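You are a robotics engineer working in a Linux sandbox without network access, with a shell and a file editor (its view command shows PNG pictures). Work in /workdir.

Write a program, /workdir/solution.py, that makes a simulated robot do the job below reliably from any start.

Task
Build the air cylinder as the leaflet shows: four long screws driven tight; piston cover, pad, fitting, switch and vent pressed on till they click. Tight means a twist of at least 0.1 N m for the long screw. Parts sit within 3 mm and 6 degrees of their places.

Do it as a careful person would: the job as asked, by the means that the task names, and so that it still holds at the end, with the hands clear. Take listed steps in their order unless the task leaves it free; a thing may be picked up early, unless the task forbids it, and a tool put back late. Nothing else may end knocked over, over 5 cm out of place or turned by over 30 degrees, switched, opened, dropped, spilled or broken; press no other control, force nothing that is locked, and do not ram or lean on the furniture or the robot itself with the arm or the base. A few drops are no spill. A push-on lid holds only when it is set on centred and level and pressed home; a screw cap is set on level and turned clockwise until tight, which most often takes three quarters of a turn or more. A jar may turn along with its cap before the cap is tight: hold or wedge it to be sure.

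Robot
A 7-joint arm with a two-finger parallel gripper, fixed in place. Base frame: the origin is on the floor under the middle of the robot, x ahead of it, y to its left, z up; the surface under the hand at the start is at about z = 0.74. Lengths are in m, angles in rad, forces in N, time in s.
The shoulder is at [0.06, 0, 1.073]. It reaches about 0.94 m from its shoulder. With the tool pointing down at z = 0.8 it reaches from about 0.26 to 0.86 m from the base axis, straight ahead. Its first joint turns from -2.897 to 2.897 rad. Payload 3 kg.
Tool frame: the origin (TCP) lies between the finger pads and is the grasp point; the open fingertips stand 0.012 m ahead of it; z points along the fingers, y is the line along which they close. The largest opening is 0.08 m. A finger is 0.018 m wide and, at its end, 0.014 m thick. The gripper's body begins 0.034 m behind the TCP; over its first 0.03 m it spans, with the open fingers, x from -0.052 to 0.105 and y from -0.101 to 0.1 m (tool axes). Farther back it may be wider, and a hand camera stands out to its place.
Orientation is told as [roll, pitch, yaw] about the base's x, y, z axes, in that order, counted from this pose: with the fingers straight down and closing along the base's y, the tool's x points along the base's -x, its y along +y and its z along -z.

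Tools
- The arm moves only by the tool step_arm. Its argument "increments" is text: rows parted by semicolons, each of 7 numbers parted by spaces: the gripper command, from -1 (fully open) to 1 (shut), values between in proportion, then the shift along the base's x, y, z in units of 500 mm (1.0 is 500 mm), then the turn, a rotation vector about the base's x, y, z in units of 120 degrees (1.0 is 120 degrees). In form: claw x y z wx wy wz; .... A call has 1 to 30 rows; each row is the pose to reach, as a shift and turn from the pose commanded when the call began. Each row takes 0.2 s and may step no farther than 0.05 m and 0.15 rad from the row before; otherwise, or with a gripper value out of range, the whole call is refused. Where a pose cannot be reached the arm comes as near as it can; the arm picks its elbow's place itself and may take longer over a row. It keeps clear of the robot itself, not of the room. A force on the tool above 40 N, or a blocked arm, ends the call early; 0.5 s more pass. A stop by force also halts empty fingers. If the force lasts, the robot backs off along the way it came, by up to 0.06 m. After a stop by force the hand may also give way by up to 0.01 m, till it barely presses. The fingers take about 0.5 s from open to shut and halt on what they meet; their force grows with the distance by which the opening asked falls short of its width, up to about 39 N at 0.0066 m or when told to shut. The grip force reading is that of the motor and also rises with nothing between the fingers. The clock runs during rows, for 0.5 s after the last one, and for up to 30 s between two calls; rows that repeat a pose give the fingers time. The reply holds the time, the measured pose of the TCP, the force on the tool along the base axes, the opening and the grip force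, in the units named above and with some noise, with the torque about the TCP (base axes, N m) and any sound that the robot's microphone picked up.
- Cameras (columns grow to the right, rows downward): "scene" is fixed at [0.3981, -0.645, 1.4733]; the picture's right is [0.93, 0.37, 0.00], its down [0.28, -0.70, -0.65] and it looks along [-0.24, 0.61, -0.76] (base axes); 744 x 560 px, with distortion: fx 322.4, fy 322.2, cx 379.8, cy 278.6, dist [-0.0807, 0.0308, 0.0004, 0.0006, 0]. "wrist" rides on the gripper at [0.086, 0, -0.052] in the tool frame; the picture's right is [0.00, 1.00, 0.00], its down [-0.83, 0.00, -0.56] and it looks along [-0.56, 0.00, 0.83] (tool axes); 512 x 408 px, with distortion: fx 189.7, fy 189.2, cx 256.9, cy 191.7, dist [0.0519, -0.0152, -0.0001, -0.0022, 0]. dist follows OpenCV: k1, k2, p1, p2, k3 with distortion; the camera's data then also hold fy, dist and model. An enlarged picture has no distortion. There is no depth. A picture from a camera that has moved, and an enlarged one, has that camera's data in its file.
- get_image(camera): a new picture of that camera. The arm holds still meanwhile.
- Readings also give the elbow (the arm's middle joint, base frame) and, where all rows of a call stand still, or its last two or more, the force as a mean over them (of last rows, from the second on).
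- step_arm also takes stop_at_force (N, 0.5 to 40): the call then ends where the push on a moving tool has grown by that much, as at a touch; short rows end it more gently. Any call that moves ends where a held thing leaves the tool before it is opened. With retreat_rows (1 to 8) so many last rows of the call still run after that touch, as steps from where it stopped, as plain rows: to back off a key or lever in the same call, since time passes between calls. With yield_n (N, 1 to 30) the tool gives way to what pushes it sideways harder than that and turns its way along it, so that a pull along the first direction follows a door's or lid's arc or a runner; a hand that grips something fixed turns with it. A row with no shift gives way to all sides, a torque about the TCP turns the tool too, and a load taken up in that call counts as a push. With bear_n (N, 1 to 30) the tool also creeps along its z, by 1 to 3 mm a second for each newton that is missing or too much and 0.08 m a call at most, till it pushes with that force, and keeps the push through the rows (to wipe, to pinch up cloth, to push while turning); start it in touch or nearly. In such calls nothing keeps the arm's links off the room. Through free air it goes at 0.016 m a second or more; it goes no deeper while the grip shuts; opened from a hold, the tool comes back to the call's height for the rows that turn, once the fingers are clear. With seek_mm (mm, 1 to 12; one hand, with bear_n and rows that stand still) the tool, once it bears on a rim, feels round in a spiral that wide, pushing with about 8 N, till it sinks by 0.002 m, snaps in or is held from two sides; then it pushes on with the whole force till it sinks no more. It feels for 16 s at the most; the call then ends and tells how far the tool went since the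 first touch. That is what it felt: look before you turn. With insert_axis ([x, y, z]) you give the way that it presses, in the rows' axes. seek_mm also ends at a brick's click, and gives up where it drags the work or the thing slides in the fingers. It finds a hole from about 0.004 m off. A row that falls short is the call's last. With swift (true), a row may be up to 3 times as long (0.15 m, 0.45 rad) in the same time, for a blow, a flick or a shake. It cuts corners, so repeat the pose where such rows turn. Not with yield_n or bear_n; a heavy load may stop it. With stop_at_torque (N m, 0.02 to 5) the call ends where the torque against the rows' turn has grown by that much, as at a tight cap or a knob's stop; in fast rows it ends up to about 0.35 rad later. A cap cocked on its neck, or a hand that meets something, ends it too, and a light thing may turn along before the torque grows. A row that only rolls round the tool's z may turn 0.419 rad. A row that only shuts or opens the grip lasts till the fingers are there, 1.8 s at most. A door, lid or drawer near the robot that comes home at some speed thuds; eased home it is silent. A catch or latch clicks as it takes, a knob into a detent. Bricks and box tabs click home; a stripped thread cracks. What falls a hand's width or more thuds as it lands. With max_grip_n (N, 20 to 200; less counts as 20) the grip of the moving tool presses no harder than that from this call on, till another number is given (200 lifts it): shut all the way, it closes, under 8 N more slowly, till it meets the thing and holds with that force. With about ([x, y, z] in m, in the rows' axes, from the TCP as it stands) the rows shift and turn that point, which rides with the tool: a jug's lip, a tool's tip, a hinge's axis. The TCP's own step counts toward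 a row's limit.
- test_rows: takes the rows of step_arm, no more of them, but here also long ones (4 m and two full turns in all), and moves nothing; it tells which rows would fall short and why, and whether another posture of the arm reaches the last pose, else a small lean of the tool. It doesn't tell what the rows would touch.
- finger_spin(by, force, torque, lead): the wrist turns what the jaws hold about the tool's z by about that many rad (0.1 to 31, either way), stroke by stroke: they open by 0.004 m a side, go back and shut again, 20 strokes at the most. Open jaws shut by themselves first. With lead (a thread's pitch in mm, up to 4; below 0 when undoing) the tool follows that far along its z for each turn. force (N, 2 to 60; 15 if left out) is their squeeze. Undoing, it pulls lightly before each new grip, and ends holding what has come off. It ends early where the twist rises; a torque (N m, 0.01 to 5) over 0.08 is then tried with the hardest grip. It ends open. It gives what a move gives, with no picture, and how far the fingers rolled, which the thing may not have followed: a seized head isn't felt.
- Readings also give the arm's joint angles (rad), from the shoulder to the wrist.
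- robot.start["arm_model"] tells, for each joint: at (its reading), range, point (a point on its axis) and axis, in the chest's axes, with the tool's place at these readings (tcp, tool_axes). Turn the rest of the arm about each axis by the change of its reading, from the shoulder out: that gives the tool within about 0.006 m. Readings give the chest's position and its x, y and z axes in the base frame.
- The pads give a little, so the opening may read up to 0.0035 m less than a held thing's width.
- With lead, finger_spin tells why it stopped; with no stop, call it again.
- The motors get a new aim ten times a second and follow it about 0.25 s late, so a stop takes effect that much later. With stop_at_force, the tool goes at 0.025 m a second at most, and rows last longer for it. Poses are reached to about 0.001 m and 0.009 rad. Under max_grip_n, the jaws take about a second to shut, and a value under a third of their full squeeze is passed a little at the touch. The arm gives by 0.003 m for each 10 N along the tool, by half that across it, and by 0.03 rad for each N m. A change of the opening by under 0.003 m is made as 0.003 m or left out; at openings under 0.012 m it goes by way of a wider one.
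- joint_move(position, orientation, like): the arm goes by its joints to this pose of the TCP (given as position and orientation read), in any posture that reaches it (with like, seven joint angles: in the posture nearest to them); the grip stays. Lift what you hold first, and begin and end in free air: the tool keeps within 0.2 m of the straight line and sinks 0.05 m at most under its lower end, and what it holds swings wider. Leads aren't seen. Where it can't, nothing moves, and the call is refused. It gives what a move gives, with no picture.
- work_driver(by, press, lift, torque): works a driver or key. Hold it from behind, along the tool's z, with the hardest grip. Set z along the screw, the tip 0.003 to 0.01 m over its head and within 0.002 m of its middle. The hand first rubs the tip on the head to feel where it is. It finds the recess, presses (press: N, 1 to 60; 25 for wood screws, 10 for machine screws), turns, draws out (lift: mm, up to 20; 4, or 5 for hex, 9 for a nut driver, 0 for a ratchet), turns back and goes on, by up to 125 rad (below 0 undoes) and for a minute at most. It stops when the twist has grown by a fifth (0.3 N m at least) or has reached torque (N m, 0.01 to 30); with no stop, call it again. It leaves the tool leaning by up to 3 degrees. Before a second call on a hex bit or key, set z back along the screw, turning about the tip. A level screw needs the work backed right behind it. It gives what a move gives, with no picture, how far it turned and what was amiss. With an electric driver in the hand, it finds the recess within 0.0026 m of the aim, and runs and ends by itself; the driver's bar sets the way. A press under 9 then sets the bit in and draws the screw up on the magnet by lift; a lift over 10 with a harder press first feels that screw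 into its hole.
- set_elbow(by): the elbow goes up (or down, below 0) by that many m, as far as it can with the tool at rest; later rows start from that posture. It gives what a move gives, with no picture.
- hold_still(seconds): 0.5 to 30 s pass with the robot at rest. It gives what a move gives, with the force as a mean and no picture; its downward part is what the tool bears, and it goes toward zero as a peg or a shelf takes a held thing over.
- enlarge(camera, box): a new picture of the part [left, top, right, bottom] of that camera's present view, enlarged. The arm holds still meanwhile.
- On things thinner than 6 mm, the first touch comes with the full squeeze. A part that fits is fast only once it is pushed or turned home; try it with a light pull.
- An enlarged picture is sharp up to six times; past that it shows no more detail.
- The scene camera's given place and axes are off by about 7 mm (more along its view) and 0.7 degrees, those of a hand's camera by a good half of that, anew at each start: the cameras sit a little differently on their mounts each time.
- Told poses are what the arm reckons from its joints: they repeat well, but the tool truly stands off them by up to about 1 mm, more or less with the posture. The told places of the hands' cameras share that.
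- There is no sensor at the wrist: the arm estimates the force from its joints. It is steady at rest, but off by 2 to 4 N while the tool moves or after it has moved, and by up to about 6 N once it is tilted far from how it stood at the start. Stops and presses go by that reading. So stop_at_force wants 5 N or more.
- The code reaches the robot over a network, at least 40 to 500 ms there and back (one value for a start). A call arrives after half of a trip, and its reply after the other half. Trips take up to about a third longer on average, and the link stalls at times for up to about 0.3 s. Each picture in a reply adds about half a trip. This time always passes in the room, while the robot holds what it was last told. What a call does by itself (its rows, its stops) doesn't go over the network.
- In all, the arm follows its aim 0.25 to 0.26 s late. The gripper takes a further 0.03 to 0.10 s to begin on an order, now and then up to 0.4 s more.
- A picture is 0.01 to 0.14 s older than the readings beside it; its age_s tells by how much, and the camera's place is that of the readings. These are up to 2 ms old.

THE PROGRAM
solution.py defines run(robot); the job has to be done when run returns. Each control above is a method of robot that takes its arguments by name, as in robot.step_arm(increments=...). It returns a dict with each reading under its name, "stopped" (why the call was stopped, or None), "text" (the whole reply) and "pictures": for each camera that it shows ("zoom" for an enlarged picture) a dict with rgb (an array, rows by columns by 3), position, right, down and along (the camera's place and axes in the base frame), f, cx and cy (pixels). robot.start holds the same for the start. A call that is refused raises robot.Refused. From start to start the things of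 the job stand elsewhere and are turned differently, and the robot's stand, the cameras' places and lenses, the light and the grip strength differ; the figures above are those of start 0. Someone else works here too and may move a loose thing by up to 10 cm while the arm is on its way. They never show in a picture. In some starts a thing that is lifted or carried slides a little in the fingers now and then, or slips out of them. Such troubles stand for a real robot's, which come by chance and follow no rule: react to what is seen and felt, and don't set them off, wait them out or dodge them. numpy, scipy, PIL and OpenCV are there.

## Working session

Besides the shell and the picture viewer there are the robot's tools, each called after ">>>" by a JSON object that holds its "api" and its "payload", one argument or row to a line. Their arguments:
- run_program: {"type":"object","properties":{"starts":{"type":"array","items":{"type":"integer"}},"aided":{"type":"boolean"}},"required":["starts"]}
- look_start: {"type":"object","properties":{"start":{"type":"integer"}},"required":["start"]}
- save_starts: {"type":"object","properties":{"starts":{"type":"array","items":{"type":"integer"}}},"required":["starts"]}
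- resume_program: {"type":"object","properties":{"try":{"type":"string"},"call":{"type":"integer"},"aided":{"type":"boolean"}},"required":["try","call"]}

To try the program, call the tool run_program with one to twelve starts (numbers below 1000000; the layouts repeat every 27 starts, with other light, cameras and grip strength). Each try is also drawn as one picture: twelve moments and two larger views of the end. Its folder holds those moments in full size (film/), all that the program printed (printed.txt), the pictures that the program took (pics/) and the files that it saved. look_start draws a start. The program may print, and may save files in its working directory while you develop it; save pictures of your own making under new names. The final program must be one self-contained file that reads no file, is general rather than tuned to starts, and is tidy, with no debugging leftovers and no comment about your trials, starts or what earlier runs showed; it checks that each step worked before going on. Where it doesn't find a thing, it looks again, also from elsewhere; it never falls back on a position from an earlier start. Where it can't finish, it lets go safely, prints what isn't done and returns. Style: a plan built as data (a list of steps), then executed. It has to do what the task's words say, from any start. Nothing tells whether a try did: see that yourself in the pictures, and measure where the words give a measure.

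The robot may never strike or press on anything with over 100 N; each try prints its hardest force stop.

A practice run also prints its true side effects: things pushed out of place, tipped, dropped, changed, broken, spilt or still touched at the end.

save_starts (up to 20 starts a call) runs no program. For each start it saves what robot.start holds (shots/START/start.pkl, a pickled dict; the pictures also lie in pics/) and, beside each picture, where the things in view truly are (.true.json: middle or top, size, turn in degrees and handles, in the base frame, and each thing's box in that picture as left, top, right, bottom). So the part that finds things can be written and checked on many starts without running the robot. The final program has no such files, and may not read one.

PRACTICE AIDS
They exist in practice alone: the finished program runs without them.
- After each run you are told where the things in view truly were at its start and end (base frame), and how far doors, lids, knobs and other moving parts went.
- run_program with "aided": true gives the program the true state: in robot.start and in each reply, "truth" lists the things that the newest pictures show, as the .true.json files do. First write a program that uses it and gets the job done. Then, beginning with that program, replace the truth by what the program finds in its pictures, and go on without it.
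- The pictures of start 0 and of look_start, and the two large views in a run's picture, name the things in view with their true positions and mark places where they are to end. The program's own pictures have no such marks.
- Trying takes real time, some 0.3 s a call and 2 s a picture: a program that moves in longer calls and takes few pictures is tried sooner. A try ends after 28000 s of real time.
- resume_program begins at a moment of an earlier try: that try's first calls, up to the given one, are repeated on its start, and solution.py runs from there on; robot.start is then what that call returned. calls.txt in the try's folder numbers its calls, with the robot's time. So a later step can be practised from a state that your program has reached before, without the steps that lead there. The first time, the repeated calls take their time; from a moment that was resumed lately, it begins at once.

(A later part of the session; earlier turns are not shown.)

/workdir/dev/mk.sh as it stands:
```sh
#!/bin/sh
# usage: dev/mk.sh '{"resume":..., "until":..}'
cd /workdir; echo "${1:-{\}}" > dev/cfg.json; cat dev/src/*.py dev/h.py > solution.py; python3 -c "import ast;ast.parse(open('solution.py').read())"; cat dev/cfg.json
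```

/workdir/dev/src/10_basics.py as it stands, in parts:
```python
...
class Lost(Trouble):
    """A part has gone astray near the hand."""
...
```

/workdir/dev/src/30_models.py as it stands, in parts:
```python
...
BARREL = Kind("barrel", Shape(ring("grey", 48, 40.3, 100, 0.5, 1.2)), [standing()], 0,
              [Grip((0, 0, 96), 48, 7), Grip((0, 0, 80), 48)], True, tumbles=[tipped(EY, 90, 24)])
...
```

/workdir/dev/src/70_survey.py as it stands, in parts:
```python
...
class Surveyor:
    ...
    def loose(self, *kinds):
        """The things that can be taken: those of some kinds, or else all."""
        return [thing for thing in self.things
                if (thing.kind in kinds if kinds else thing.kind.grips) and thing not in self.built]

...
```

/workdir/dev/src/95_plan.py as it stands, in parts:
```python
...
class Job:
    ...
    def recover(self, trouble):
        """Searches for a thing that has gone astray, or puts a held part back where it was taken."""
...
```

```bash
cd /workdir; sed -n 219,300p runs/044_start278/log.txt | cut -c1-220; sed -n 220,260p runs/044_start278/calls.txt | cut -c1-140; cat dev/h.py
```

```text
 335.9 == STATE 15 call 222 real 1029: put the barrel in its place
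 335.9 rehearsed barrel cost=[0.04 1.37]
 335.9 plan barrel cost=[0.04 1.37] fall=25.71 tilt=[10.00 9.99]
 339.3   confirm wiper score=0.42 shift=[0.12 -0.17 0.01]
 339.3   confirm barrel score=0.50 shift=[0.04 0.32 -0.06]
 341.6   confirm barrel score=0.51 shift=[-0.02 0.11 -0.24] #41
 346.7 grip barrel short=0.60 opening=46.70 width=48.00
 348.6    step_arm: stopped=stopped in row 7: the held thing left the tool; the commande F=[0.30 1.30 -0.20] 
 348.6 TROUBLE the barrel has gone astray 
 351.4   found barrel score=0.47 at=[650.62 502.88 764.14]
 351.4 rehearsed barrel cost=NONE
 356.9   confirm wiper score=0.45 shift=[6.43 -2.60 -0.09] #42
 356.9   confirm barrel score=0.53 shift=[-0.61 -0.36 0.21] #43
 356.9 TROUBLE the hand cannot get at the barrel 
 356.9 rehearsed barrel cost=NONE
 360.6   confirm wiper score=0.47 shift=[-0.01 -0.41 -0.13] #44
 360.6   confirm barrel score=0.53 shift=[-0.24 -0.37 0.10] #45
 360.6 TROUBLE the hand cannot get at the barrel 
 360.6 rehearsed barrel cost=NONE
 365.0   confirm wiper score=0.46 shift=[0.10 0.20 -0.22] #46
 365.0   confirm barrel score=0.53 shift=[0.09 0.16 -0.16] #47
 365.0 TROUBLE the hand cannot get at the barrel 
 365.0 rehearsed barrel cost=NONE
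 369.2   confirm wiper score=0.46 shift=[-0.05 0.01 -0.07] #48
 369.2   confirm barrel score=0.52 shift=[0.09 0.07 0.08] #49
 369.2 TROUBLE the hand cannot get at the barrel 
 369.2 rehearsed barrel cost=NONE
 373.6   confirm wiper score=0.46 shift=[0.10 0.10 0.08] #50
 373.6   confirm barrel score=0.55 shift=[-0.06 0.04 0.29] #51
 373.6 TROUBLE the hand cannot get at the barrel 
 373.6 rehearsed barrel cost=NONE
 377.8   confirm wiper score=0.47 shift=[0.15 -0.18 -0.19] #52
 377.8   confirm barrel score=0.54 shift=[0.15 -0.22 -0.21] #53
 377.8 TROUBLE the hand cannot get at the barrel 
 377.8 rehearsed barrel cost=NONE
 381.3   confirm wiper score=0.46 shift=[-0.28 0.09 0.15] #54
 381.3   confirm barrel score=0.53 shift=[-0.33 0.12 0.20] #55
 381.3 TROUBLE the hand cannot get at the barrel 
 381.3 rehearsed barrel cost=NONE
 385.0   confirm wiper score=0.47 shift=[0.29 -0.13 0.04] #56
 385.0   confirm barrel score=0.53 shift=[0.28 -0.08 0.01] #57
 385.0 TROUBLE the hand cannot get at the barrel 
 385.0 rehearsed barrel cost=NONE
 389.3   confirm wiper score=0.46 shift=[-0.18 0.20 -0.06] #58
 389.3   confirm barrel score=0.54 shift=[-0.10 0.15 -0.05] #59
 389.3 TROUBLE the hand cannot get at the barrel 
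 389.3 rehearsed barrel cost=NONE
 392.8   confirm wiper score=0.47 shift=[0.15 -0.15 -0.04] #60
 392.8   confirm barrel score=0.53 shift=[0.17 -0.19 -0.04] #61
 392.8 TROUBLE the hand cannot get at the barrel 
 392.8 rehearsed barrel cost=NONE
 396.5   confirm wiper score=0.46 shift=[-0.16 0.12 0.07] #62
 396.5   confirm barrel score=0.54 shift=[-0.18 0.18 0.08] #63
 396.5 TROUBLE the hand cannot get at the barrel 
 396.5 rehearsed barrel cost=NONE
 400.1   confirm wiper score=0.47 shift=[-0.07 -0.13 0.09] #64
 400.1   confirm barrel score=0.53 shift=[-0.26 -0.17 0.37] #65
 400.1 TROUBLE the hand cannot get at the barrel 
 400.1 rehearsed barrel cost=NONE
 403.6   confirm wiper score=0.47 shift=[0.11 0.15 -0.13] #66
 403.6   confirm barrel score=0.53 shift=[0.21 0.06 -0.18] #67
 403.6 TROUBLE the hand cannot get at the barrel 
 403.6 Traceback (most recent call last):
  File "solution.py", line 2703, in run
    job.do(step)
    ~~~~~~^^^^^^
  File "solution.py", line 2617, in do
    raise DeadEnd(f"could not {step}")
<run_path>.DeadEnd: could not put the barrel in its place

220 334.5 s step_arm
221 335.9 s step_arm
222 336.0 s enlarge
223 339.3 s joint_move
224 339.4 s enlarge
225 341.6 s step_arm
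226 341.8 s enlarge
227 343.8 s step_arm
228 345.0 s step_arm
229 346.7 s step_arm
230 348.6 s step_arm
231 349.8 s joint_move
232 349.9 s enlarge
233 351.4 s joint_move
234 351.5 s enlarge
235 355.3 s joint_move
236 355.4 s enlarge
237 356.9 s joint_move
238 357.0 s enlarge
239 358.9 s joint_move
240 359.0 s enlarge
241 360.6 s joint_move
242 360.7 s enlarge
243 362.7 s joint_move
244 362.8 s enlarge
245 365.0 s joint_move
246 365.1 s enlarge
247 367.7 s joint_move
248 367.8 s enlarge
249 369.2 s joint_move
250 369.4 s enlarge
251 371.3 s joint_move
252 371.4 s enlarge
253 373.6 s joint_move
254 373.7 s enlarge
255 375.6 s joint_move
256 375.7 s enlarge
257 377.8 s joint_move
258 377.9 s enlarge
259 379.8 s joint_move
260 379.9 s enlarge


# ---------------------------------------------------------------- DEV HARNESS
import pickle, os, json, time, traceback
CFG = json.load(open('/workdir/dev/cfg.json'))
KINDS = {k.name: k for k in list(globals().values()) if isinstance(k, Kind)}
TIMES = {}; LOG = []; PICS = [0]; CLOCK = [0.0]; CALLS = [0]
def fmt(v):
    if isinstance(v, str) or v is None: return str(v)
    a = np.asarray(v, float)
    return '%.2f' % a if a.ndim == 0 else '[' + ' '.join('%.2f' % x for x in a.ravel()) + ']'
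def log(s):
    with open('log.txt', 'a') as f: f.write('%6.1f %s\n' % (CLOCK[0], s))
def NOTE(*a, view=None, things=(), quiet=False, **k):
    tag = ''
    if view is not None:
        PICS[0] += 1; tag = ' #%d' % PICS[0]
        pickle.dump(dict(rgb=view.rgb, f=view.f, c=view.centre + 0.5, camera=view.camera, tool=view.tool, hand=view.hand.kind.shape.solids[0].centre, bench=view.bench,
                         opening=JOB[0].arm.opening, things=[(t.kind.name, t.pose) for t in things], all=[(t.kind.name, t.pose) for t in JOB[0].pilot.things], tag=' '.join(map(str, a))), open('v%03d.pkl' % PICS[0], 'wb'))
    log(' '.join(map(str, a)) + ' ' + ' '.join(f'{n}={fmt(v)}' for n, v in k.items()) + tag)
JOB = [None]
class Tap:
    def __init__(s, robot, start): s.robot, s.start, s.Refused, s.last = robot, start, robot.Refused, robot.start
    def __getattr__(s, n):
        f = getattr(s.robot, n)
        def call(**k):
            t0 = time.time()
            try: r = f(**k); TIMES[n] = np.add(TIMES.get(n, 0), [1, time.time() - t0])
            except s.Refused as e:
                log(f'   REFUSED {n}: {e}'); raise
            CLOCK[0] = r.get('clock', CLOCK[0]); CALLS[0] += 1
            if 'position' in r: s.last = r
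            extra = [x for x in r if x not in ('clock', 'position', 'orientation', 'ft_force', 'moment', 'gripper_width', 'grip_force', 'joint angles', 'elbow', 'chest position', 'chest axes', 'stopped', 'text', 'pictures', 'truth', 'mean force') and not x.startswith(('joints allow', 'stopped in', 'stops so far'))]
            if r.get('stopped') or (extra and n != 'enlarge'): log(f'   {n}: stopped={str(r.get("stopped"))[:60]} F={fmt(r.get("ft_force", 0))} ' + ' '.join(f'{x}={r[x]}' for x in extra))
            with open('replies.txt', 'a') as g: g.write(f'--- {CALLS[0]} {n} ' + ' '.join(f'{a}={b}' for a, b in k.items() if a != 'increments') + '\n' + r.get('text', '') + '\n')
            return r
        return call
def pack(t): return (t.kind.name, t.pose)
def save_state(job, name, index):
    sv, cam = job.surveyor, job.surveyor.camera
    start = dict(job.arm.robot.start); load = None
    if job.pilot.load:
        k = job.hand.taken; g = k.grasp
        load = dict(load=pack(job.pilot.load), thing=pack(k.thing), grip=k.thing.kind.grips.index(g.grip), g=(g.tool, g.hold, g.cost), pick=vars(k.pick), place=vars(k.place))
    pickle.dump(dict(start=start, index=index, calls=CALLS[0], things=[pack(t) for t in sv.things], built=[sv.things.index(t) for t in sv.built], load=load, home=job.racked_driver.pose if job.racked_driver else None, fallen=[k.name for k in sv.fallen], outline=sv.outline,
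                     told_mount=cam.told_mount, error=cam.error, bench=cam.bench, offset=job.arm.offset, claw=job.arm.claw), open(f'state{index:02d}.pkl', 'wb'))
    log(f'== STATE {index} call {CALLS[0]} real {time.time() - T0:.0f}: {name}')
def load_state(robot, path):
    d = pickle.load(open(path, 'rb')); job = Job(Tap(robot, d['start'])); sv, cam = job.surveyor, job.surveyor.camera
    un = lambda a: Thing(KINDS[a[0]], a[1])
    sv.things.extend(un(a) for a in d['things']); sv.built.extend(sv.things[i] for i in d['built']); sv.fixture = sv.built[0]
    cam.told_mount, cam.error, cam.bench, job.arm.offset, job.arm.claw = d['told_mount'], d['error'], d['bench'], d['offset'], d['claw']
    job.racked_driver = Thing(DRIVER, d['home']) if d.get('home') is not None and all(t.tumbled for t in sv.loose(DRIVER)) else sv.loose(DRIVER)[0]
    sv.fallen.update(KINDS[k] for k in d.get('fallen', []))
    sv.outline = d['outline'] if 'outline' in d else apply(sv.fixture.pose, [[-.6,-.19,0],[.6,-.19,0],[.6,.41,0],[-.6,.41,0]])[:, :2].astype(np.float32)
    if d.get('load'):
        L = d['load']; job.pilot.load = un(L['load']); th = un(L['thing'])
        job.hand.taken = Transfer(th, Grasp(th.kind.grips[L['grip']], *L['g']), Stance(**L['pick']), Stance(**L['place'])); job.pilot.grip = job.hand.taken.grasp.grip
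    CALLS[0] = d['calls']
    if 'position' in robot.start: job.arm.read(robot.start)
    else: job.arm.read(job.arm.robot.hold_still(seconds=0.5))
    return job, d['index']
T0 = time.time()
def run(robot):
    try:
        if CFG.get('resume'):
            job, first = load_state(robot, CFG['resume']); first = CFG.get('first', first)
        else:
            job, first = Job(Tap(robot, robot.start)), 0
        JOB[0] = job
        if CFG.get('exec'): exec(open(CFG['exec']).read(), {**globals(), 'job': job})
        last = min(len(PLAN), CFG.get('until', 99))
        for index, step in list(enumerate(PLAN))[first:last]:
            if index: save_state(job, step, index)
            job.do(step)
            if not index: log('found: ' + ', '.join(t.kind.name for t in job.surveyor.things))
        save_state(job, 'end', max(first, last))
        job.finish()
    except Exception:
        log(traceback.format_exc()); print('EXC', traceback.format_exc()[-300:])
    print('real %.0f s' % (time.time() - T0), {k: v.round().tolist() for k, v in TIMES.items()}, 'cpu %.0f' % time.process_time())
```

```bash
cd /workdir; cat dev/src/85_untangle.py dev/src/95_plan.py
```

```text
# ---------------------------------------------------------------- making room

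TIPPY = (SPRING, BUSH, PAD)
SET_FALL = 5 * MM               # from this height a thing is still set down by feel
TIP_FALL = 0.045                # from this height a thing may be let go, if it can't be turned over otherwise


@dataclass
class Drag:
    """A way to slide a thing along the bench under the fingertips."""
    thing: Thing
    pick: Stance
    path: list                  # the tool's poses on the way, in its frame at the start


class Untangler:
    """Plans the moves after which a part that is hemmed in, or at the edge of the arm's reach, can be taken."""

    def __init__(self, surveyor, planner):
        self.surveyor, self.planner, self.chain, self.things = surveyor, planner, planner.chain, planner.things

    def rooms(self, spots, points):
        """How much room the hand has at spots, less what they lie beyond easy reach."""
        shadows = np.minimum(1.5 * (points[:, 2] - BENCH_Z), 0.1)
        return np.array([(np.linalg.norm(points[:, :2] - spot[:2], axis=1) - shadows).min()
                         - max(0.0, length(flat(spot - self.chain.shoulder)) - 0.75) for spot in spots])

    def free_spots(self, scene):
        """Places on the bench that are in easy reach and clear of everything; the roomiest first."""
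        spots = np.array([flat(self.chain.shoulder) + reach * turn(UP * yaw)[:, 0] + UP * BENCH_Z
                          for reach in np.arange(0.44, 0.73, 0.02) for yaw in np.arange(-np.pi, np.pi, 0.035)])
        spots = spots[self.surveyor.inside(spots) > 0.07]
        rooms = self.rooms(spots, obstacles(dict.fromkeys(self.things + scene))[::3])
        for _ in range(6):
            spot = spots[rooms.argmax()]
            rooms[np.linalg.norm(spots - spot, axis=1) < 0.06] = -1
            yield spot

    def way_aside(self, thing, scene, seat, clearances):
        """A transfer to a free spot; with a seat, to one from which it can later go there. None if there is none."""
        kind, others, planner = thing.kind, obstacles(self.things, thing), self.planner
        if not planner.can_take(thing, others, clearances):
            return None
        rests = sorted(kind.rests, key=lambda rest: abs(rest[2, 2] - thing.pose[2, 2]))[:1]
        rests += kind.tumbles if thing.tumbled else []
        rests = [shifted(rest, -flat(apply(rest, kind.shape.centre))) for rest in rests
                 if Thing(kind, rest).skin[:, 2].min() < 2 * MM]
        scene = [other for other in scene if other is not thing]
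        falls = [SET_FALL, TIP_FALL] if thing.tumbled else [SET_FALL]
        for fall, spot, rest in product(falls, self.free_spots(scene), rests):
            laid = [Thing(kind, pose(spot) @ spin @ rest) for spin in spins_of(8)]
            near = around(others, spot, 0.2) * [1, 1, 0] + UP * laid[0].centre[2]
            laid = [there for there in laid if there.distance(near).min(initial=1) > 0.015]
            if seat:
                distinct = laid if kind.folds or abs(rest[2, 2]) < 0.7 else laid[:1]
                later = [planner.transfer(there, seat, scene) for there in distinct]
                least = min((way.cost for way in later if way), default=0)
                laid = [there for there, way in zip(laid, cycle(later)) if way and way.cost < least + 1]
            poses = [there.pose @ spin for there in laid for spin in spins_of(kind.folds or 2)]
            transfer = poses and planner.transfer(thing, Seat(poses, fall), self.things, clearances)
            if transfer:
                return transfer
        return None

    def footholds(self, thing, points, rolling):
        """The stances with both fingertips, or one of the open fingers, on a thing's top; the best first.
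        For rolling it some way, both stand behind its crest."""
        own, near, stances = tops(thing.skin), around(points, thing.centre, 0.25), []
        middle, narrow = thing.skin.mean(0), 0.55 * thing.kind.grips[0].width * MM
        contacts = [(narrow, 0.0, 0.0)]     # the opening, and how far beside the tool and along the thing they meet
        contacts += [(WIDE_OPEN, end * (WIDE_OPEN / 2 + 7 * MM), 0.0) if thing.upright else (narrow, 0.0, end * 8 * MM)
                     for end in (-1, 1)]
        yaws = np.arange(0, 360, 10) * DEG if thing.upright else thing.yaw + np.array([0, np.pi])
        if rolling is not None:
            middle, yaws = middle - 0.7 * narrow * rolling, yaws + np.pi / 2
        options = []
        for (opening, side, along), yaw, tilt in product(contacts, yaws, np.arange(-55, 56, 5) * DEG):
            tool = fingertips_on(middle + along * thing.pose[:3, 2], yaw, tilt, side)
            if self.chain.may_reach(tool):
                tool = shifted(tool, UP * lift_needed(tool, opening, own, 0.0))
                if not lift_needed(tool, opening, near, CLEARANCES[-1][0]):
                    cost = next(cost for margin, _, cost in CLEARANCES if not lift_needed(tool, opening, near, margin))
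                    cost += bool(side or along) + 2 * abs(tilt) + self.planner.wryness(tool)
                    options.append((cost, tool, opening))
        for cost, tool, opening in sorted(options, key=itemgetter(0)):
            stances += filter(None, [self.planner.stance(tool, cost, opening, points)])
            if len(stances) == 40:
                break
        return sorted(stances, key=attrgetter("cost"))

    def slides(self, thing):
        """The paths along which a thing can slide without meeting anything, each as a list of moves."""
        near = [other for other in self.things if other is not thing and other.distance(thing.centre) < 0.2]
        skin = thing.skin[::3]

        def gaps(move):
            return np.array([other.distance(apply(move, skin)).min() for other in near])

        least = np.minimum(gaps(pose()), 6 * MM) - MM
        twists = np.array([0, 45, -45, 90, -90] if thing.kind.folds else [0]) * DEG
        for way, reach, twist in product(spins_of(18), (0.02, 0.04, 0.07, 0.1), twists):
            shares = np.linspace(0, 1, 2 + int(max(reach / 0.006, abs(twist) / 0.12)))[1:]
            path = [nudged(pose(), share * np.r_[reach * way[:3, 0], 0, 0, twist], thing.centre) for share in shares]
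            if all((gaps(move) > least).all() for move in path[::-1]):
                yield path

    def follows(self, stance, path, points):
        """Whether the hand keeps clear, and the arm keeps its posture, on a path from a stance."""
        near = around(points, stance.tool[:3, 3], 0.3)
        if any(lift_needed(move @ stance.tool, stance.opening, near, 1.5 * MM) for move in path[::-1]):
            return False
        joints = self.chain.solve(path[-1] @ stance.tool, stance.joints)
        return joints is not None and arm_room(self.chain, joints, points) > ARM_ROOM

    def drag(self, thing, rolling=None):
        """A drag toward where a low thing can be taken or, failing that, has more room. None if there is none.
        A thing that could tip over as it lags behind the fingers goes only a short way at a time."""
        points = obstacles(self.things, thing)
        low = (thing.kind in LOOSE or thing.tumbled) and thing.skin[:, 2].max() < BENCH_Z + 0.052
        stances = self.footholds(thing, points, rolling) if low else []
        paths = [path for path in (self.slides(thing) if stances else [])
                 if rolling is None or unit(path[-1][:3, 3]) @ rolling > 0.95]
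        ends = [thing.centre] + [apply(path[-1], thing.centre) for path in paths]
        rooms, inside = np.minimum(self.rooms(ends, points), 0.05), self.surveyor.inside(ends)
        gains = rooms[1:] - rooms[0] - [len(path) * MM for path in paths]
        least_gain = 0.0 if self.planner.can_take(thing, points, ROOMY[:-1]) else -1.0
        steps, fallback = 10 if thing.kind in TIPPY else None, None
        for k in np.argsort(-gains):
            path, onward = paths[k], gains[k] > least_gain and inside[k + 1] > min(0.05, inside[0])
            stance = onward and next((stance for stance in stances if self.follows(stance, path, points)), None)
            if stance:
                drag = Drag(thing, stance, [inverse(stance.tool) @ move @ stance.tool for move in path[:steps]])
                if self.planner.can_take(Thing(thing.kind, path[-1] @ thing.pose), points, ROOMY[:-1]):
                    return drag
                fallback = fallback or (drag if gains[k] > 0 else None)
        return fallback

    def roll(self, thing):
        """A push from behind that rolls a round thing away from where it lies, or None."""
        across = unit(np.cross(thing.pose[:3, 2], UP))
        ways = [] if thing.upright or thing.kind.folds else [across, -across]
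        return next(filter(None, (self.drag(thing, way) for way in ways)), None)

    def way_out(self, thing, scene, seat=None):
        """The safest move that frees a thing: a roomy transfer, a drag, a tight transfer or a roll. Or None."""
        if is_covered(thing, self.things):
            return None
        return (self.way_aside(thing, scene, seat, ROOMY) or self.drag(thing)
                or self.way_aside(thing, scene, seat, CLEARANCES) or self.roll(thing))

    def remedy(self, thing, seat, scene):
        """A move of a thing, or of a loose neighbour, after which the thing can go to a seat. Or None."""
        def is_free_without(*others):
            return self.planner.transfer(thing, seat, [other for other in scene if other not in others])

        gaps = {other: other.distance(thing.skin).min() for other in self.surveyor.loose(*LOOSE) if other is not thing}
        near = sorted((other for other in gaps if gaps[other] < 0.12), key=gaps.get)
        staying, blockers = [other for other in near if other in scene], []
        if staying and is_free_without(*staying):
            blockers = [other for other in staying if is_free_without(other)] or staying[:1]
        ways = [self.way_out(thing, scene, seat)] + [self.way_out(other, scene) for other in blockers]
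        if not any(ways):
            looming = [other for other in near if gaps[other] < other.skin[:, 2].max() - BENCH_Z + 0.015]
            ways = [self.way_out(other, scene) for other in looming]
        return min(filter(None, ways), key=lambda way: way.pick.cost + 2 * isinstance(way, Drag), default=None)

    def push_remedy(self, thing, opening, slack, lean):
        """A move of a loose part that keeps the fingertips from a thing's top, or None."""
        loose = self.surveyor.loose(*LOOSE)
        fixed = [other for other in self.things if other not in loose]
        stance = self.planner.pushing(thing, opening, fixed, slack, lean)
        blockers = [other for other in loose if stance and (
            lift_needed(stance.tool, opening, other.skin, 3 * MM)
            or arm_room(self.chain, stance.joints, other.skin) < ARM_ROOM)]
        return next(filter(None, (self.way_out(other, self.things) for other in blockers)), None)


# ---------------------------------------------------------------- the steps

class Survey:
    def __str__(self):
        return "find the fixture, the parts and the driver"

    def run(self, job):
        job.surveyor.survey()
        job.racked_driver, = job.surveyor.loose(DRIVER)


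class ClearWays:
    def __str__(self):
        return "move aside the parts that would be hard to get at"

    def run(self, job):
        """Goes through the plan in thought, and makes room where a part could not be taken in its turn."""
        used, added = [], []
        for step in PLAN:
            if isinstance(step, Put):
                seat = step.seat(job)
                transfer = job.clear_way(step.kind, seat, used, added)
                used += [transfer.thing] if transfer else job.parts(step.kind, seat, used)[:1]
                added.append(Thing(step.kind, seat.poses[0]))


def is_seated(seen, thing):
    return bool(seen) and length(seen.centre - thing.centre) < 3 * MM and angle_between(seen.pose[:3, 2], UP) < 4 * DEG


@dataclass
class Put:
    """Sets a part in its seat. Lengths are in mm, in the fixture's frame."""
    kind: Kind
    height: float               # of the seat
    mouth: float                # the height of the rim or pin that guides the part
    most_fall: float            # how far it may slide down by itself
    astride: float = 0          # the opening at which the fingertips bear on its top
    at: tuple = (0, 0)
    firm: bool = False          # the mouth bears being felt for
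    most_short: float = 4       # how far short of the aim it may be stopped and yet be in

    def __str__(self):
        return f"put the {self.kind.name} in its place"

    def seat(self, job):
        seated = job.frame() @ pose(np.r_[self.at, self.height] * MM)
        return Seat([seated @ likeness for likeness in self.kind.likenesses()], self.most_fall * MM,
                    job.frame()[2, 3] + self.mouth * MM, tuple(job.surveyor.built), self.firm, self.most_short * MM)

    def run(self, job):
        if job.unchecked:
            job.hand.stand_back(job.surveyor.built[-1])
        else:
            job.surveyor.built.append(self.put(job, self.seat(job)))
            job.unchecked = True
        trouble = self.check(job, *job.surveyor.built[::-1])
        job.unchecked = False
        if trouble:
            job.surveyor.built.pop()
            raise trouble

    def put(self, job, seat):
        transfer = job.fetch(self.kind, seat)
        job.arm.sounds = ""
        try:
            return job.hand.set_down(seat, transfer.place)
        except Lost:
            if length(flat(job.arm.tool[:3, 3] - seat.poses[0][:3, 3])) > 0.05:
                raise
            return job.hand.let_go(transfer.place.opening, Thing(self.kind, seat.poses[0]))

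    def check(self, job, thing, *work):
        """Sees or feels whether the part has gone all the way down, and pushes on one that hangs.
        Returns what is amiss with it, if anything."""
        hand, reach = job.hand, (self.mouth + 15 - self.height) * MM
        for pushes_left in (3, 2, 1, 0):
            seen = hand.locate(thing, work, 12 * MM)
            if is_seated(seen, thing):
                thing.pose = nudged(thing.pose, np.r_[np.zeros(5), wrap(seen.yaw - thing.yaw)])
                return None
            hanging = hand.locate(thing, work, reach)
            if not pushes_left:
                break
            lean = flat(hanging.pose[:3, 2]) if hanging else turn(UP * pushes_left * 60 * DEG)[:, 0]
            slack = max(0.0, (hanging or thing).centre[2] - thing.centre[2] - 10 * MM)
            stance = job.clear_top(thing, self.astride * MM, slack, lean)
            height = hand.touch(stance, reach)
            hand.withdraw()
            if abs(height) < 3 * MM and not stance.fall:
                return None
            if height < 0:
                job.things.remove(thing)
                return Lost(thing.kind)
            hand.stand_back(thing)
        thing.pose = hanging.pose if hanging else shifted(thing.pose, UP * height)
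        return Trouble(f"the {thing.kind.name} is stuck above its seat")


@dataclass
class Press:
    """Presses the part that was put last."""
    kind: Kind
    astride: float = 0

    def __str__(self):
        return f"press the {self.kind.name} on till it clicks"

    def run(self, job):
        job.hand.touch(job.clear_top(job.surveyor.built[-1], self.astride * MM), 3 * MM)
        clicked = job.hand.press(35)
        job.hand.withdraw()
        if not clicked:
            raise Trouble(f"the {self.kind.name} did not click")


@dataclass
class Drive:
    """Drives a long screw, with the electric driver."""
    at: tuple

    def __str__(self):
        return "drive a long screw tight"

    def run(self, job):
        standing, driven = (job.frame() @ pose(np.r_[self.at, height] * MM) for height in (SCREW_SET, SCREW_DRIVEN))
        screw = min((thing for thing in job.surveyor.built if thing.kind is SCREW),
                    key=lambda thing: length(thing.pose[:3, 3] - standing[:3, 3]))
        head = screw.skin[:, 2].max()
        over = at_height(standing, head + (4 - BIT_TIP) * MM)
        seat = Seat([over @ spin for spin in spins_of(12)], 0.0, head, tuple(job.surveyor.built))
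        job.hold_driver(seat)
        tool = job.hand.bring(seat).tool
        job.hand.line_up(tool)
        job.hand.lower(tool)
        tip = job.hand.drive()
        NOTE("driven", tip=None if tip is None else apply(inverse(driven), tip) / MM)
        job.pilot.require_load()
        if tip is None or tip[2] > Thing(SCREW, driven).skin[:, 2].max() - MM:
            raise Trouble("the screw is not driven home")
        screw.pose = driven


class ReturnDriver:
    def __str__(self):
        return "put the electric driver back in its rack"

    def run(self, job):
        job.hold_driver(job.rack_seat())
        job.rack_driver(job.rack_seat())


BLOCK_TOP, BOSS_TOP, PISTON_TOP, BARREL_TOP, CAP_TOP, ROD_SHOULDER, ROD_TIP = 34, 44, 74, 137.4, 155.6, 178, 191.3
SCREW_SET, SCREW_DRIVEN = 32.5, 26.5

PLAN = [
    Survey(),
    ClearWays(),
    Put(GASKET, 34, BOSS_TOP, most_fall=8, astride=42),
    Put(FITTING, 24.3, BLOCK_TOP, most_fall=8, at=PORT, firm=True),
    Press(FITTING),
    Put(SWITCH, 20.7, BLOCK_TOP, most_fall=10, at=POCKET, firm=True),
    Press(SWITCH),
    Put(ROD, 35.8, BOSS_TOP, most_fall=4),
    Put(SEAL, 49, ROD_SHOULDER, most_fall=125, astride=25),
    Put(MAGNET, 57, ROD_SHOULDER, most_fall=117, astride=25),
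    Put(SEAL, 65, ROD_SHOULDER, most_fall=109, astride=25),
    Put(COVER, 74, ROD_SHOULDER, most_fall=100, astride=21),
    Press(COVER, astride=21),
    Put(SPRING, 82, ROD_SHOULDER, most_fall=90, astride=21),
    Put(BUMPER, 122.5, ROD_SHOULDER, most_fall=52, astride=21),
    Put(BARREL, 37.4, PISTON_TOP, most_fall=28, astride=34),
    Put(CAP, 137.6, BARREL_TOP, most_fall=4, astride=34),
    *[Put(SCREW, SCREW_SET, CAP_TOP, most_fall=30, at=at) for at in BOLTS],
    *[Drive(at) for at in BOLTS],
    ReturnDriver(),
    Put(BUSH, 139.6, ROD_SHOULDER, most_fall=13, astride=21),
    Put(WIPER, 160.8, ROD_SHOULDER, most_fall=14, astride=21),
    Put(PAD, 178.3, ROD_TIP, most_fall=6.5, firm=True, most_short=6.5),
    Press(PAD),
    Put(VENT, 144.6, CAP_TOP, most_fall=8, at=VENT_HOLE, firm=True),
    Press(VENT),
]


# ---------------------------------------------------------------- the job

class Job:
    VEERS = np.array([0, 0, 50, -50, 0, 100, -100, 25, -25, 0, 75, -75, 150, -150]) * DEG    # each try's side

    def __init__(self, robot):
        self.arm, self.things = Arm(robot), []
        self.pilot = Pilot(self.arm, self.things)
        self.surveyor = Surveyor(self.pilot, Camera(self.arm))
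        self.planner = Planner(self.arm.chain, self.things)
        self.untangler = Untangler(self.surveyor, self.planner)
        self.hand = Hand(self.surveyor, self.planner)
        self.racked_driver = None   # the driver as it stood before it was first taken
        self.unchecked = False      # the part that was put last has yet to be checked

    def frame(self):
        """The fixture's frame; once the front cap is on, turned as that is."""
        built = self.surveyor.built
        host = next((thing for thing in built if thing.kind is CAP), built[0])
        return pose(built[0].pose[:3, 3], host.pose[:3, :3])

    def parts(self, kind, seat, used=()):
        """The parts to choose from for a seat: one that is stuck there, or else all of the kind."""
        parts = [thing for thing in self.surveyor.loose(kind) if thing not in used]
        return [thing for thing in parts if length(flat(thing.centre - seat.poses[0][:3, 3])) < 15 * MM] or parts

    def shift(self, way):
        """Moves a thing out of the way."""
        NOTE(type(way).__name__, way.thing.kind.name, cost=way.pick.cost, opening=way.pick.opening / MM, tilt=np.arctan2(way.pick.tool[2, 0], -way.pick.tool[2, 2]) / DEG)
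        if isinstance(way, Drag):
            self.hand.drag(way)
        else:
            self.hand.take(way)
            self.hand.lay_down(way.place)

    def find(self, kind):
        """Makes sure that a loose thing of a kind is known. If none is to be seen, looks under the
        front cap, and then for one that has fallen over or lies on top of something."""
        surveyor = self.surveyor
        if not surveyor.loose(kind) and surveyor.search_bench([kind]):
            for cap in surveyor.loose(CAP):
                spot, way = cap.centre, self.untangler.way_out(cap, self.things)
                if way:
                    self.shift(way)
                    surveyor.search_near([kind], spot)
        if not surveyor.loose(kind):
            surveyor.fallen.add(kind)
            if surveyor.search_bench([kind]):
                raise DeadEnd(f"the {kind.name} is not to be seen")

    def clear_way(self, kind, seat, used=(), added=()):
        """Moves things aside till a part of a kind can be brought to a seat with room to spare, in a scene
        that lacks the used things and has the added ones. Returns the transfer for that, or None."""
        for moves_left in range(6, -1, -1):
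            scene = [thing for thing in self.things if thing not in used] + list(added)
            parts = self.parts(kind, seat, used)
            transfer = self.planner.best_transfer(parts, seat, scene)
            remedies = (self.untangler.remedy(part, seat, scene) for part in parts)
            remedy = moves_left and not transfer and next(filter(None, remedies), None)
            if not remedy:
                NOTE("rehearsed", kind.name, cost=(transfer.pick.cost, transfer.place.cost) if transfer else "NONE")
                break
            NOTE("making room for", kind.name)
            self.shift(remedy)
        return transfer

    def clear_top(self, thing, opening, slack=0.0, lean=(0, 0)):
        """Moves parts aside till the fingertips can get at a thing's top. Returns the stance for that."""
        for moves_left in (3, 2, 1, 0):
            stance = self.planner.pushing(thing, opening, self.things, slack, lean)
            if stance:
                return stance
            remedy = moves_left and self.untangler.push_remedy(thing, opening, slack, lean)
            if not remedy:
                break
            self.shift(remedy)
        raise Trouble(f"the fingers cannot get at the top of the {thing.kind.name}")

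    def fetch(self, kind, seat):
        """Takes a thing of a kind in a way that suits a seat. Returns the transfer."""
        self.find(kind)
        transfer = (self.clear_way(kind, seat)
                    or self.planner.best_transfer(self.parts(kind, seat), seat, self.things, CLEARANCES))
        if not transfer:
            for part in self.parts(kind, seat)[:1]:
                self.surveyor.revisit(part)
            raise Trouble(f"the hand cannot get at the {kind.name}")
        NOTE("plan", kind.name, cost=(transfer.pick.cost, transfer.place.cost), fall=transfer.place.fall / MM, tilt=[np.arctan2(T[2, 0], -T[2, 2]) / DEG for T in (transfer.pick.tool, transfer.place.tool)])
        self.hand.take(transfer)
        return transfer

    def rack_seat(self, turns=1):
        """The driver's place in its rack: turned as it was, or in any of a number of ways."""
        rack = next(thing for thing in self.things if thing.kind is DRIVER_RACK)
        return Seat([levelled(self.racked_driver) @ spin for spin in spins_of(turns)], 0.03, rack.skin[:, 2].max())

    def rack_driver(self, seat):
        driver = self.hand.set_down(seat)
        self.hand.look_after(driver, 2 * MM)
        if driver not in self.things or length(driver.pose[:3, 3] - seat.poses[0][:3, 3]) > 10 * MM:
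            raise Trouble("the driver is not in its rack")

    def hold_driver(self, seat):
        """Takes the driver from behind, unless it is in the hand. If it lies, it is first stood in its rack."""
        if not self.pilot.load:
            self.find(DRIVER)
            if self.surveyor.loose(DRIVER)[0].tumbled:
                rack = self.rack_seat(12)
                transfer = self.fetch(DRIVER, rack)
                stood = shifted(transfer.place.tool, -UP * transfer.place.fall) @ transfer.grasp.hold
                self.rack_driver(replace(rack, poses=[stood]))
            self.fetch(DRIVER, seat)

    def recover(self, trouble):
        """Searches for a thing that has gone astray, or puts a held part back where it was taken."""
        if isinstance(trouble, Lost):
            self.arm.aim_fingers(WIDE_OPEN)
            self.surveyor.fallen.add(trouble.kind)
            self.surveyor.search_near([trouble.kind], self.arm.tool[:3, 3])
        elif self.pilot.load:
            self.arm.fingers(self.pilot.grip.closed * MM)
            self.pilot.require_load()
            if self.pilot.load.kind is not DRIVER or self.hand.taken.thing.tumbled:
                self.hand.lay_down(self.hand.taken.pick)

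    def do(self, step):
        """Carries out a step, and tries again from another side where it goes wrong."""
        last_trouble = None
        for veer in self.VEERS:
            self.planner.veer = veer
            try:
                self.recover(last_trouble)
                return step.run(self)
            except (Trouble, self.arm.robot.Refused) as trouble:
                print(f"While trying to {step}: {trouble}.")
                NOTE("TROUBLE", trouble)
                last_trouble = trouble
        raise DeadEnd(f"could not {step}")

    def finish(self):
        """Leaves the hand empty and well above the bench."""
        if self.pilot.load:
            with suppress(Trouble):
                self.hand.lay_down(self.hand.taken.pick)
        if self.pilot.load:
            self.hand.lower(at_height(self.arm.tool, BENCH_Z))
            self.arm.fingers(WIDE_OPEN)
            self.pilot.load = None
        self.arm.move(self.pilot.raised(self.arm.tool, 0.28), speed=0.1)
```

```bash
cd /workdir; dev/mk.sh '{"resume":"/workdir/runs/044_start278/state15.pkl","until":17}'
```

```text
{"resume":"/workdir/runs/044_start278/state15.pkl","until":17}
```

>>> {"api": "resume_program", "payload": {
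  "try": "044_start278",
  "call": 222
}}

```text
start 278: the program ran to its end; ended at 404 s after 47 calls; force stops 0; side effects: none; picture: runs/045_start278/film.png
truly, at the start (base frame, m): piston rod middle [0.455, 0.576, 0.818], turned -148.0 degrees; piston seal middle [0.391, 0.544, 0.744], turned -60.0 degrees; magnet ring middle [0.069, 0.686, 0.744], turned -33.0 degrees; piston seal middle [0.162, 0.571, 0.744], turned -178.0 degrees; return spring middle [0.068, 0.793, 0.76], turned 65.0 degrees; bumper ring middle [0.207, 0.629, 0.744], turned -108.0 degrees; barrel gasket middle [0.301, 0.507, 0.758], turned -47.0 degrees; cylinder barrel middle [0.543, 0.53, 0.79], turned -48.0 degrees; front cap middle [0.393, 0.345, 0.752], turned 172.0 degrees; rod bush middle [0.538, 0.146, 0.751], turned -37.0 degrees; wiper ring middle [0.589, 0.445, 0.744], turned -60.0 degrees; piston cover middle [0.123, 0.724, 0.744], turned -75.0 degrees; stopper pad middle [0.731, 0.01, 0.751], turned 69.0 degrees; air fitting middle [0.246, 0.591, 0.748], turned -126.0 degrees; vent filter middle [0.192, 0.551, 0.748], turned -99.0 degrees; piston switch middle [0.364, 0.633, 0.775], turned -55.0 degrees
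truly, at the end (base frame, m): piston rod middle [0.47, 0.428, 0.852], turned -159.0 degrees; bumper ring middle [0.47, 0.428, 0.865], turned -140.0 degrees; cylinder barrel middle [0.47, 0.428, 0.828], turned -57.0 degrees; front cap middle [0.481, 0.439, 0.884], turned -45.0 degrees; rod bush middle [0.538, 0.146, 0.751], turned -37.0 degrees; wiper ring middle [0.589, 0.445, 0.744], turned -60.0 degrees; stopper pad middle [0.731, 0.01, 0.751], turned 69.0 degrees; air fitting middle [0.507, 0.391, 0.781], turned -92.0 degrees; vent filter middle [0.192, 0.551, 0.748], turned -99.0 degrees; piston switch middle [0.435, 0.463, 0.787], turned -45.0 degrees; long screw middle [0.616, 0.205, 0.815], turned -55.0 degrees; long screw middle [0.639, 0.173, 0.815], turned -55.0 degrees; long screw middle [0.662, 0.14, 0.815], turned -55.0 degrees; long screw middle [0.685, 0.107, 0.815], turned -55.0 degrees; electric cross screwdriver middle [0.717, 0.278, 0.899], turned -52.0 degrees; way bar (green end pushed in: it drives in; red: o middle [0.713, 0.275, 0.848], slid to 0.005 (shut -0.005, open 0.005)
truly, parts that move: way bar (green end pushed in: it drives in; red: o slides from -5 (shut) to 5 (open) mm: 5 at the start, 5 to 5 on the way, 5 at the end
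While trying to put the barrel in its place: the barrel has gone astray.
real 689 s {'joint_move': [7.0, 31.0], 'enlarge': [14.0, 20.0], 'step_arm': [26.0, 82.0]} cpu 8
```

```bash
cd /workdir; cut -c1-200 runs/045_start278/log.txt
```

```text
   0.0 == STATE 15 call 222 real 548: put the barrel in its place
   0.0 rehearsed barrel cost=[0.04 1.37]
   0.0 plan barrel cost=[0.04 1.37] fall=25.71 tilt=[10.00 9.99]
 338.8   confirm wiper score=0.43 shift=[0.20 -0.21 0.01]
 338.8   confirm barrel score=0.50 shift=[0.10 0.23 -0.07]
 340.3   confirm barrel score=0.50 shift=[-0.01 0.18 -0.39] #1
 345.0 grip barrel short=-0.34 opening=46.70 width=48.00
 346.9    step_arm: stopped=stopped in row 7: the held thing left the tool; the commande F=[-1.60 0.80 0.50] 
 346.9 TROUBLE the barrel has gone astray 
 349.6   found barrel score=0.48 at=[542.67 532.37 790.11]
 349.6 rehearsed barrel cost=[0.01 1.39]
 349.6 plan barrel cost=[0.01 1.39] fall=26.38 tilt=[5.00 4.99]
 353.4   confirm wiper score=0.43 shift=[-0.13 -0.13 0.00]
 353.4   confirm barrel score=0.51 shift=[-0.07 -0.46 0.09]
 355.1   confirm barrel score=0.51 shift=[-0.26 -0.26 0.76] #2
 359.6 grip barrel short=-0.80 opening=46.40 width=48.00
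 363.7   holds fits=[0.72 0.70 0.68 0.66 0.64 0.60]
 363.7 aim support=0.72 moved=[0.23 0.24 -0.11] turned=0.36 shift=[-0.55 -0.35 0.11] #3
 370.6   holds fits=[0.74 0.73 0.71 0.68 0.66 0.65]
 370.6 aim support=0.74 moved=[0.26 0.28 -0.13] turned=0.31 shift=[-0.38 -0.37 -0.08] #4
 373.3 lowered short=0.51 fall=26.38 force=[-2.30 1.50 0.20]
 375.8 locate barrel score=0.68 off=[0.34 0.24 1.26] lean=0.08 yaw=0.00 shift=[-0.71 -0.30 -0.10] #5
 375.8 == STATE 16 call 251 real 634: put the front cap in its place
 375.8 rehearsed front cap cost=[1.46 0.21]
 375.8 plan front cap cost=[1.46 0.21] fall=2.01 tilt=[40.00 39.99]
 379.7   confirm front cap score=0.48 shift=[-0.09 -0.24 -0.02]
 381.8   confirm front cap score=0.48 shift=[-0.09 -0.61 0.16] #6
 386.6 grip front cap short=0.39 opening=57.80 width=57.60
 393.0   holds fits=[0.67 0.65 0.50 0.56 0.48 0.38]
 393.0 aim support=0.67 moved=[-0.57 0.66 0.33] turned=0.17 shift=[0.00 0.00 0.00] #7
 397.2   holds fits=[0.71 0.74 0.72 0.69 0.53 0.52]
 397.2 aim support=0.74 moved=[-0.60 0.69 0.38] turned=0.27 shift=[-0.40 -0.09 -0.26] #8
 399.7 lowered short=-0.65 fall=2.01 force=[-3.00 0.70 -2.10]
 402.1 locate front cap score=0.66 off=[-0.17 -0.07 -0.14] lean=1.15 yaw=0.20 shift=[0.05 0.40 0.11] #9
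 402.1 == STATE 17 call 268 real 686: end
```

```bash
cd /workdir; cat > dev/x278.py <<'E'
for t in job.surveyor.loose(BARREL): job.things.remove(t)
job.recover(Lost(BARREL))
E
dev/mk.sh '{"resume":"/workdir/runs/044_start278/state15.pkl","until":16,"exec":"/workdir/dev/x278.py"}'
```

```text
{"resume":"/workdir/runs/044_start278/state15.pkl","until":16,"exec":"/workdir/dev/x278.py"}
```

>>> {"api": "resume_program", "payload": {
  "try": "044_start278",
  "call": 230
}}

```text
start 278: the program ran to its end; ended at 519 s after 129 calls; force stops 0; side effects: none; picture: runs/046_start278/film.png
truly, at the start (base frame, m): piston rod middle [0.455, 0.576, 0.818], turned -148.0 degrees; piston seal middle [0.391, 0.544, 0.744], turned -60.0 degrees; magnet ring middle [0.069, 0.686, 0.744], turned -33.0 degrees; piston seal middle [0.162, 0.571, 0.744], turned -178.0 degrees; return spring middle [0.068, 0.793, 0.76], turned 65.0 degrees; bumper ring middle [0.207, 0.629, 0.744], turned -108.0 degrees; barrel gasket middle [0.301, 0.507, 0.758], turned -47.0 degrees; cylinder barrel middle [0.543, 0.53, 0.79], turned -48.0 degrees; front cap middle [0.393, 0.345, 0.752], turned 172.0 degrees; rod bush middle [0.538, 0.146, 0.751], turned -37.0 degrees; wiper ring middle [0.589, 0.445, 0.744], turned -60.0 degrees; piston cover middle [0.123, 0.724, 0.744], turned -75.0 degrees; stopper pad middle [0.731, 0.01, 0.751], turned 69.0 degrees; air fitting middle [0.246, 0.591, 0.748], turned -126.0 degrees; vent filter middle [0.192, 0.551, 0.748], turned -99.0 degrees; piston switch middle [0.364, 0.633, 0.775], turned -55.0 degrees
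truly, at the end (base frame, m): piston rod middle [0.339, 0.427, 0.757], turned 65.0 degrees; return spring middle [0.341, 0.426, 0.755], turned -125.0 degrees; bumper ring middle [0.319, 0.435, 0.755], turned 48.0 degrees; barrel gasket middle [0.47, 0.427, 0.776], turned -66.0 degrees; cylinder barrel middle [0.973, 0.203, 0.764], turned -102.0 degrees; front cap middle [0.392, 0.341, 0.752], turned 173.0 degrees; rod bush middle [0.538, 0.146, 0.751], turned -37.0 degrees; wiper ring middle [0.589, 0.445, 0.744], turned -60.0 degrees; piston cover middle [0.371, 0.414, 0.761], turned 48.0 degrees; stopper pad middle [0.731, 0.01, 0.751], turned 69.0 degrees; air fitting middle [0.507, 0.391, 0.781], turned -92.0 degrees; vent filter middle [0.192, 0.551, 0.748], turned -99.0 degrees; piston switch middle [0.435, 0.463, 0.787], turned -45.0 degrees; long screw middle [0.616, 0.205, 0.815], turned -55.0 degrees; long screw middle [0.639, 0.173, 0.815], turned -55.0 degrees; long screw middle [0.662, 0.14, 0.815], turned -55.0 degrees
While trying to put the barrel in its place: the arm was stopped on its way (the held thing left the tool; the commanded pose is now the measured one).
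While trying to put the barrel in its place: the hand cannot get at the barrel.
While trying to put the barrel in its place: the hand cannot get at the barrel.
While trying to put the barrel in its place: the hand cannot get at the barrel.
While trying to put the barrel in its place: the hand cannot get at the barrel.
While trying to put the barrel in its place: the hand cannot get at the barrel.
While trying to put the barrel in its place: the hand cannot get at the barrel.
While trying to put the barrel in its place: the hand cannot get at the barrel.
While trying to put the barrel in its place: the hand cannot get at the barrel.
While trying to put the barrel in its place: the hand cannot get at the barrel.
While trying to put the barrel in its place: the hand cannot get at the barrel.
While trying to put the barrel in its place: the hand cannot get at the barrel.
While trying to put the barrel in its place: the hand cannot get at the barrel.
While trying to put the barrel in its place: the hand cannot get at the barrel.
EXC Traceback (most recent call last):
  File "solution.py", line 2720, in run
    job.do(step)
    ~~~~~~^^^^^^
  File "solution.py", line 2634, in do
    raise DeadEnd(f"could not {step}")
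<run_path>.DeadEnd: could not put the barrel in its place

real 396 s {'joint_move': [65.0, 241.0], 'enlarge': [64.0, 81.0]} cpu 56
```

```bash
cd /workdir; cut -c1-200 runs/046_start278/log.txt | head -60; head -20 runs/046_start278/replies.txt | cut -c1-400
```

```text
 373.7 == STATE 15 call 242 real 100: put the barrel in its place
 451.0    joint_move: stopped=the held thing left the tool; the commanded pose is now the  F=[0.10 -6.20 2.00] heard=thud
 451.0 TROUBLE the arm was stopped on its way (the held thing left the tool; the commanded pose is now the measured one) 
 461.6   found barrel score=0.42 at=[974.09 204.90 764.38]
 461.6 rehearsed barrel cost=NONE
 470.5   confirm barrel score=0.47 shift=[-1.66 -0.47 0.31] #1
 470.5 TROUBLE the hand cannot get at the barrel 
 470.5 rehearsed barrel cost=NONE
 475.2   confirm barrel score=0.50 shift=[0.44 0.02 0.07] #2
 475.2 TROUBLE the hand cannot get at the barrel 
 475.2 rehearsed barrel cost=NONE
 479.8   confirm barrel score=0.51 shift=[-0.28 0.09 0.03] #3
 479.8 TROUBLE the hand cannot get at the barrel 
 479.8 rehearsed barrel cost=NONE
 483.6   confirm barrel score=0.47 shift=[0.33 -0.12 0.10] #4
 483.6 TROUBLE the hand cannot get at the barrel 
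 483.6 rehearsed barrel cost=NONE
 487.5   confirm barrel score=0.44 shift=[-0.36 -0.26 0.26] #5
 487.5 TROUBLE the hand cannot get at the barrel 
 487.5 rehearsed barrel cost=NONE
 491.5   confirm barrel score=0.50 shift=[-0.54 0.30 -0.09] #6
 491.5 TROUBLE the hand cannot get at the barrel 
 491.5 rehearsed barrel cost=NONE
 495.4   confirm barrel score=0.51 shift=[0.40 -0.22 -0.32] #7
 495.4 TROUBLE the hand cannot get at the barrel 
 495.4 rehearsed barrel cost=NONE
 499.2   confirm barrel score=0.50 shift=[0.14 0.06 -0.04] #8
 499.2 TROUBLE the hand cannot get at the barrel 
 499.2 rehearsed barrel cost=NONE
 503.0   confirm barrel score=0.51 shift=[0.31 0.13 0.02] #9
 503.0 TROUBLE the hand cannot get at the barrel 
 503.0 rehearsed barrel cost=NONE
 506.7   confirm barrel score=0.51 shift=[-0.33 0.36 0.08] #10
 506.7 TROUBLE the hand cannot get at the barrel 
 506.7 rehearsed barrel cost=NONE
 510.7   confirm barrel score=0.50 shift=[0.13 -0.19 -0.10] #11
 510.7 TROUBLE the hand cannot get at the barrel 
 510.7 rehearsed barrel cost=NONE
 514.5   confirm barrel score=0.52 shift=[-0.14 -0.15 -0.10] #12
 514.5 TROUBLE the hand cannot get at the barrel 
 514.5 rehearsed barrel cost=NONE
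 518.6   confirm barrel score=0.51 shift=[0.13 0.12 0.13] #13
 518.6 TROUBLE the hand cannot get at the barrel 
 518.6 Traceback (most recent call last):
  File "solution.py", line 2720, in run
    job.do(step)
    ~~~~~~^^^^^^
  File "solution.py", line 2634, in do
    raise DeadEnd(f"could not {step}")
<run_path>.DeadEnd: could not put the barrel in its place

--- 223 joint_move position=[0.5883505939350717, 0.4595314836086459, 1.104396937001357] orientation=[0.20915970276513385, 0.12196766928970137, 0.8826100889329925] like=[0.6444892939746211, 0.642034383463896, 0.029144586690950103, 1.0310106530436771, 0.16145894315064413, 1.63126189104684, -0.20391518487059093]
clock: 350.2
position: [0.5881, 0.4593, 1.1044]
orientation: [0.208, 0.126, 0.881]
ft_force: [-2.7, 1.4, 0.3]
moment: [-0.2, -0.21, 0.23]
gripper_width: 0.0467
grip_force: 43.0
joint angles: [0.606, 0.646, 0.094, 1.026, 0.122, 1.632, -0.185]
elbow: [0.266, 0.152, 1.276]
chest position: [0.0, 0.0001, 1.073]
chest axes: [[1.0, -0.0002, 0.0], [0.0002, 1.0, 0.0], [0.0, 0.0, 1.0]]
--- 224 enlarge camera=wrist box=[107, 12, 383, 232]
1.90 times; it has an f, cx and cy of its own
--- 225 joint_move position=[0.47351582664272895, 0.5636371765047913, 1.1062670024756713] orientation=[-0.20916211824891162, 0.1219779445787561, 0.7834465920321486] like=[1.0082256374387994, 0.633635366277566, -0.026576436832439054, 1.040513740824004, -0.16510540366890358, 1.6281380729432093, 0.1931084700927341]
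clock: 351.8
position: [0.4731, 0.5633, 1.107]
orientation: [-0.211, 0.124, 0.778]
ft_force: [0.2, 0.2, 0.1]
moment: [0.14, -0.04, 0.1]
```

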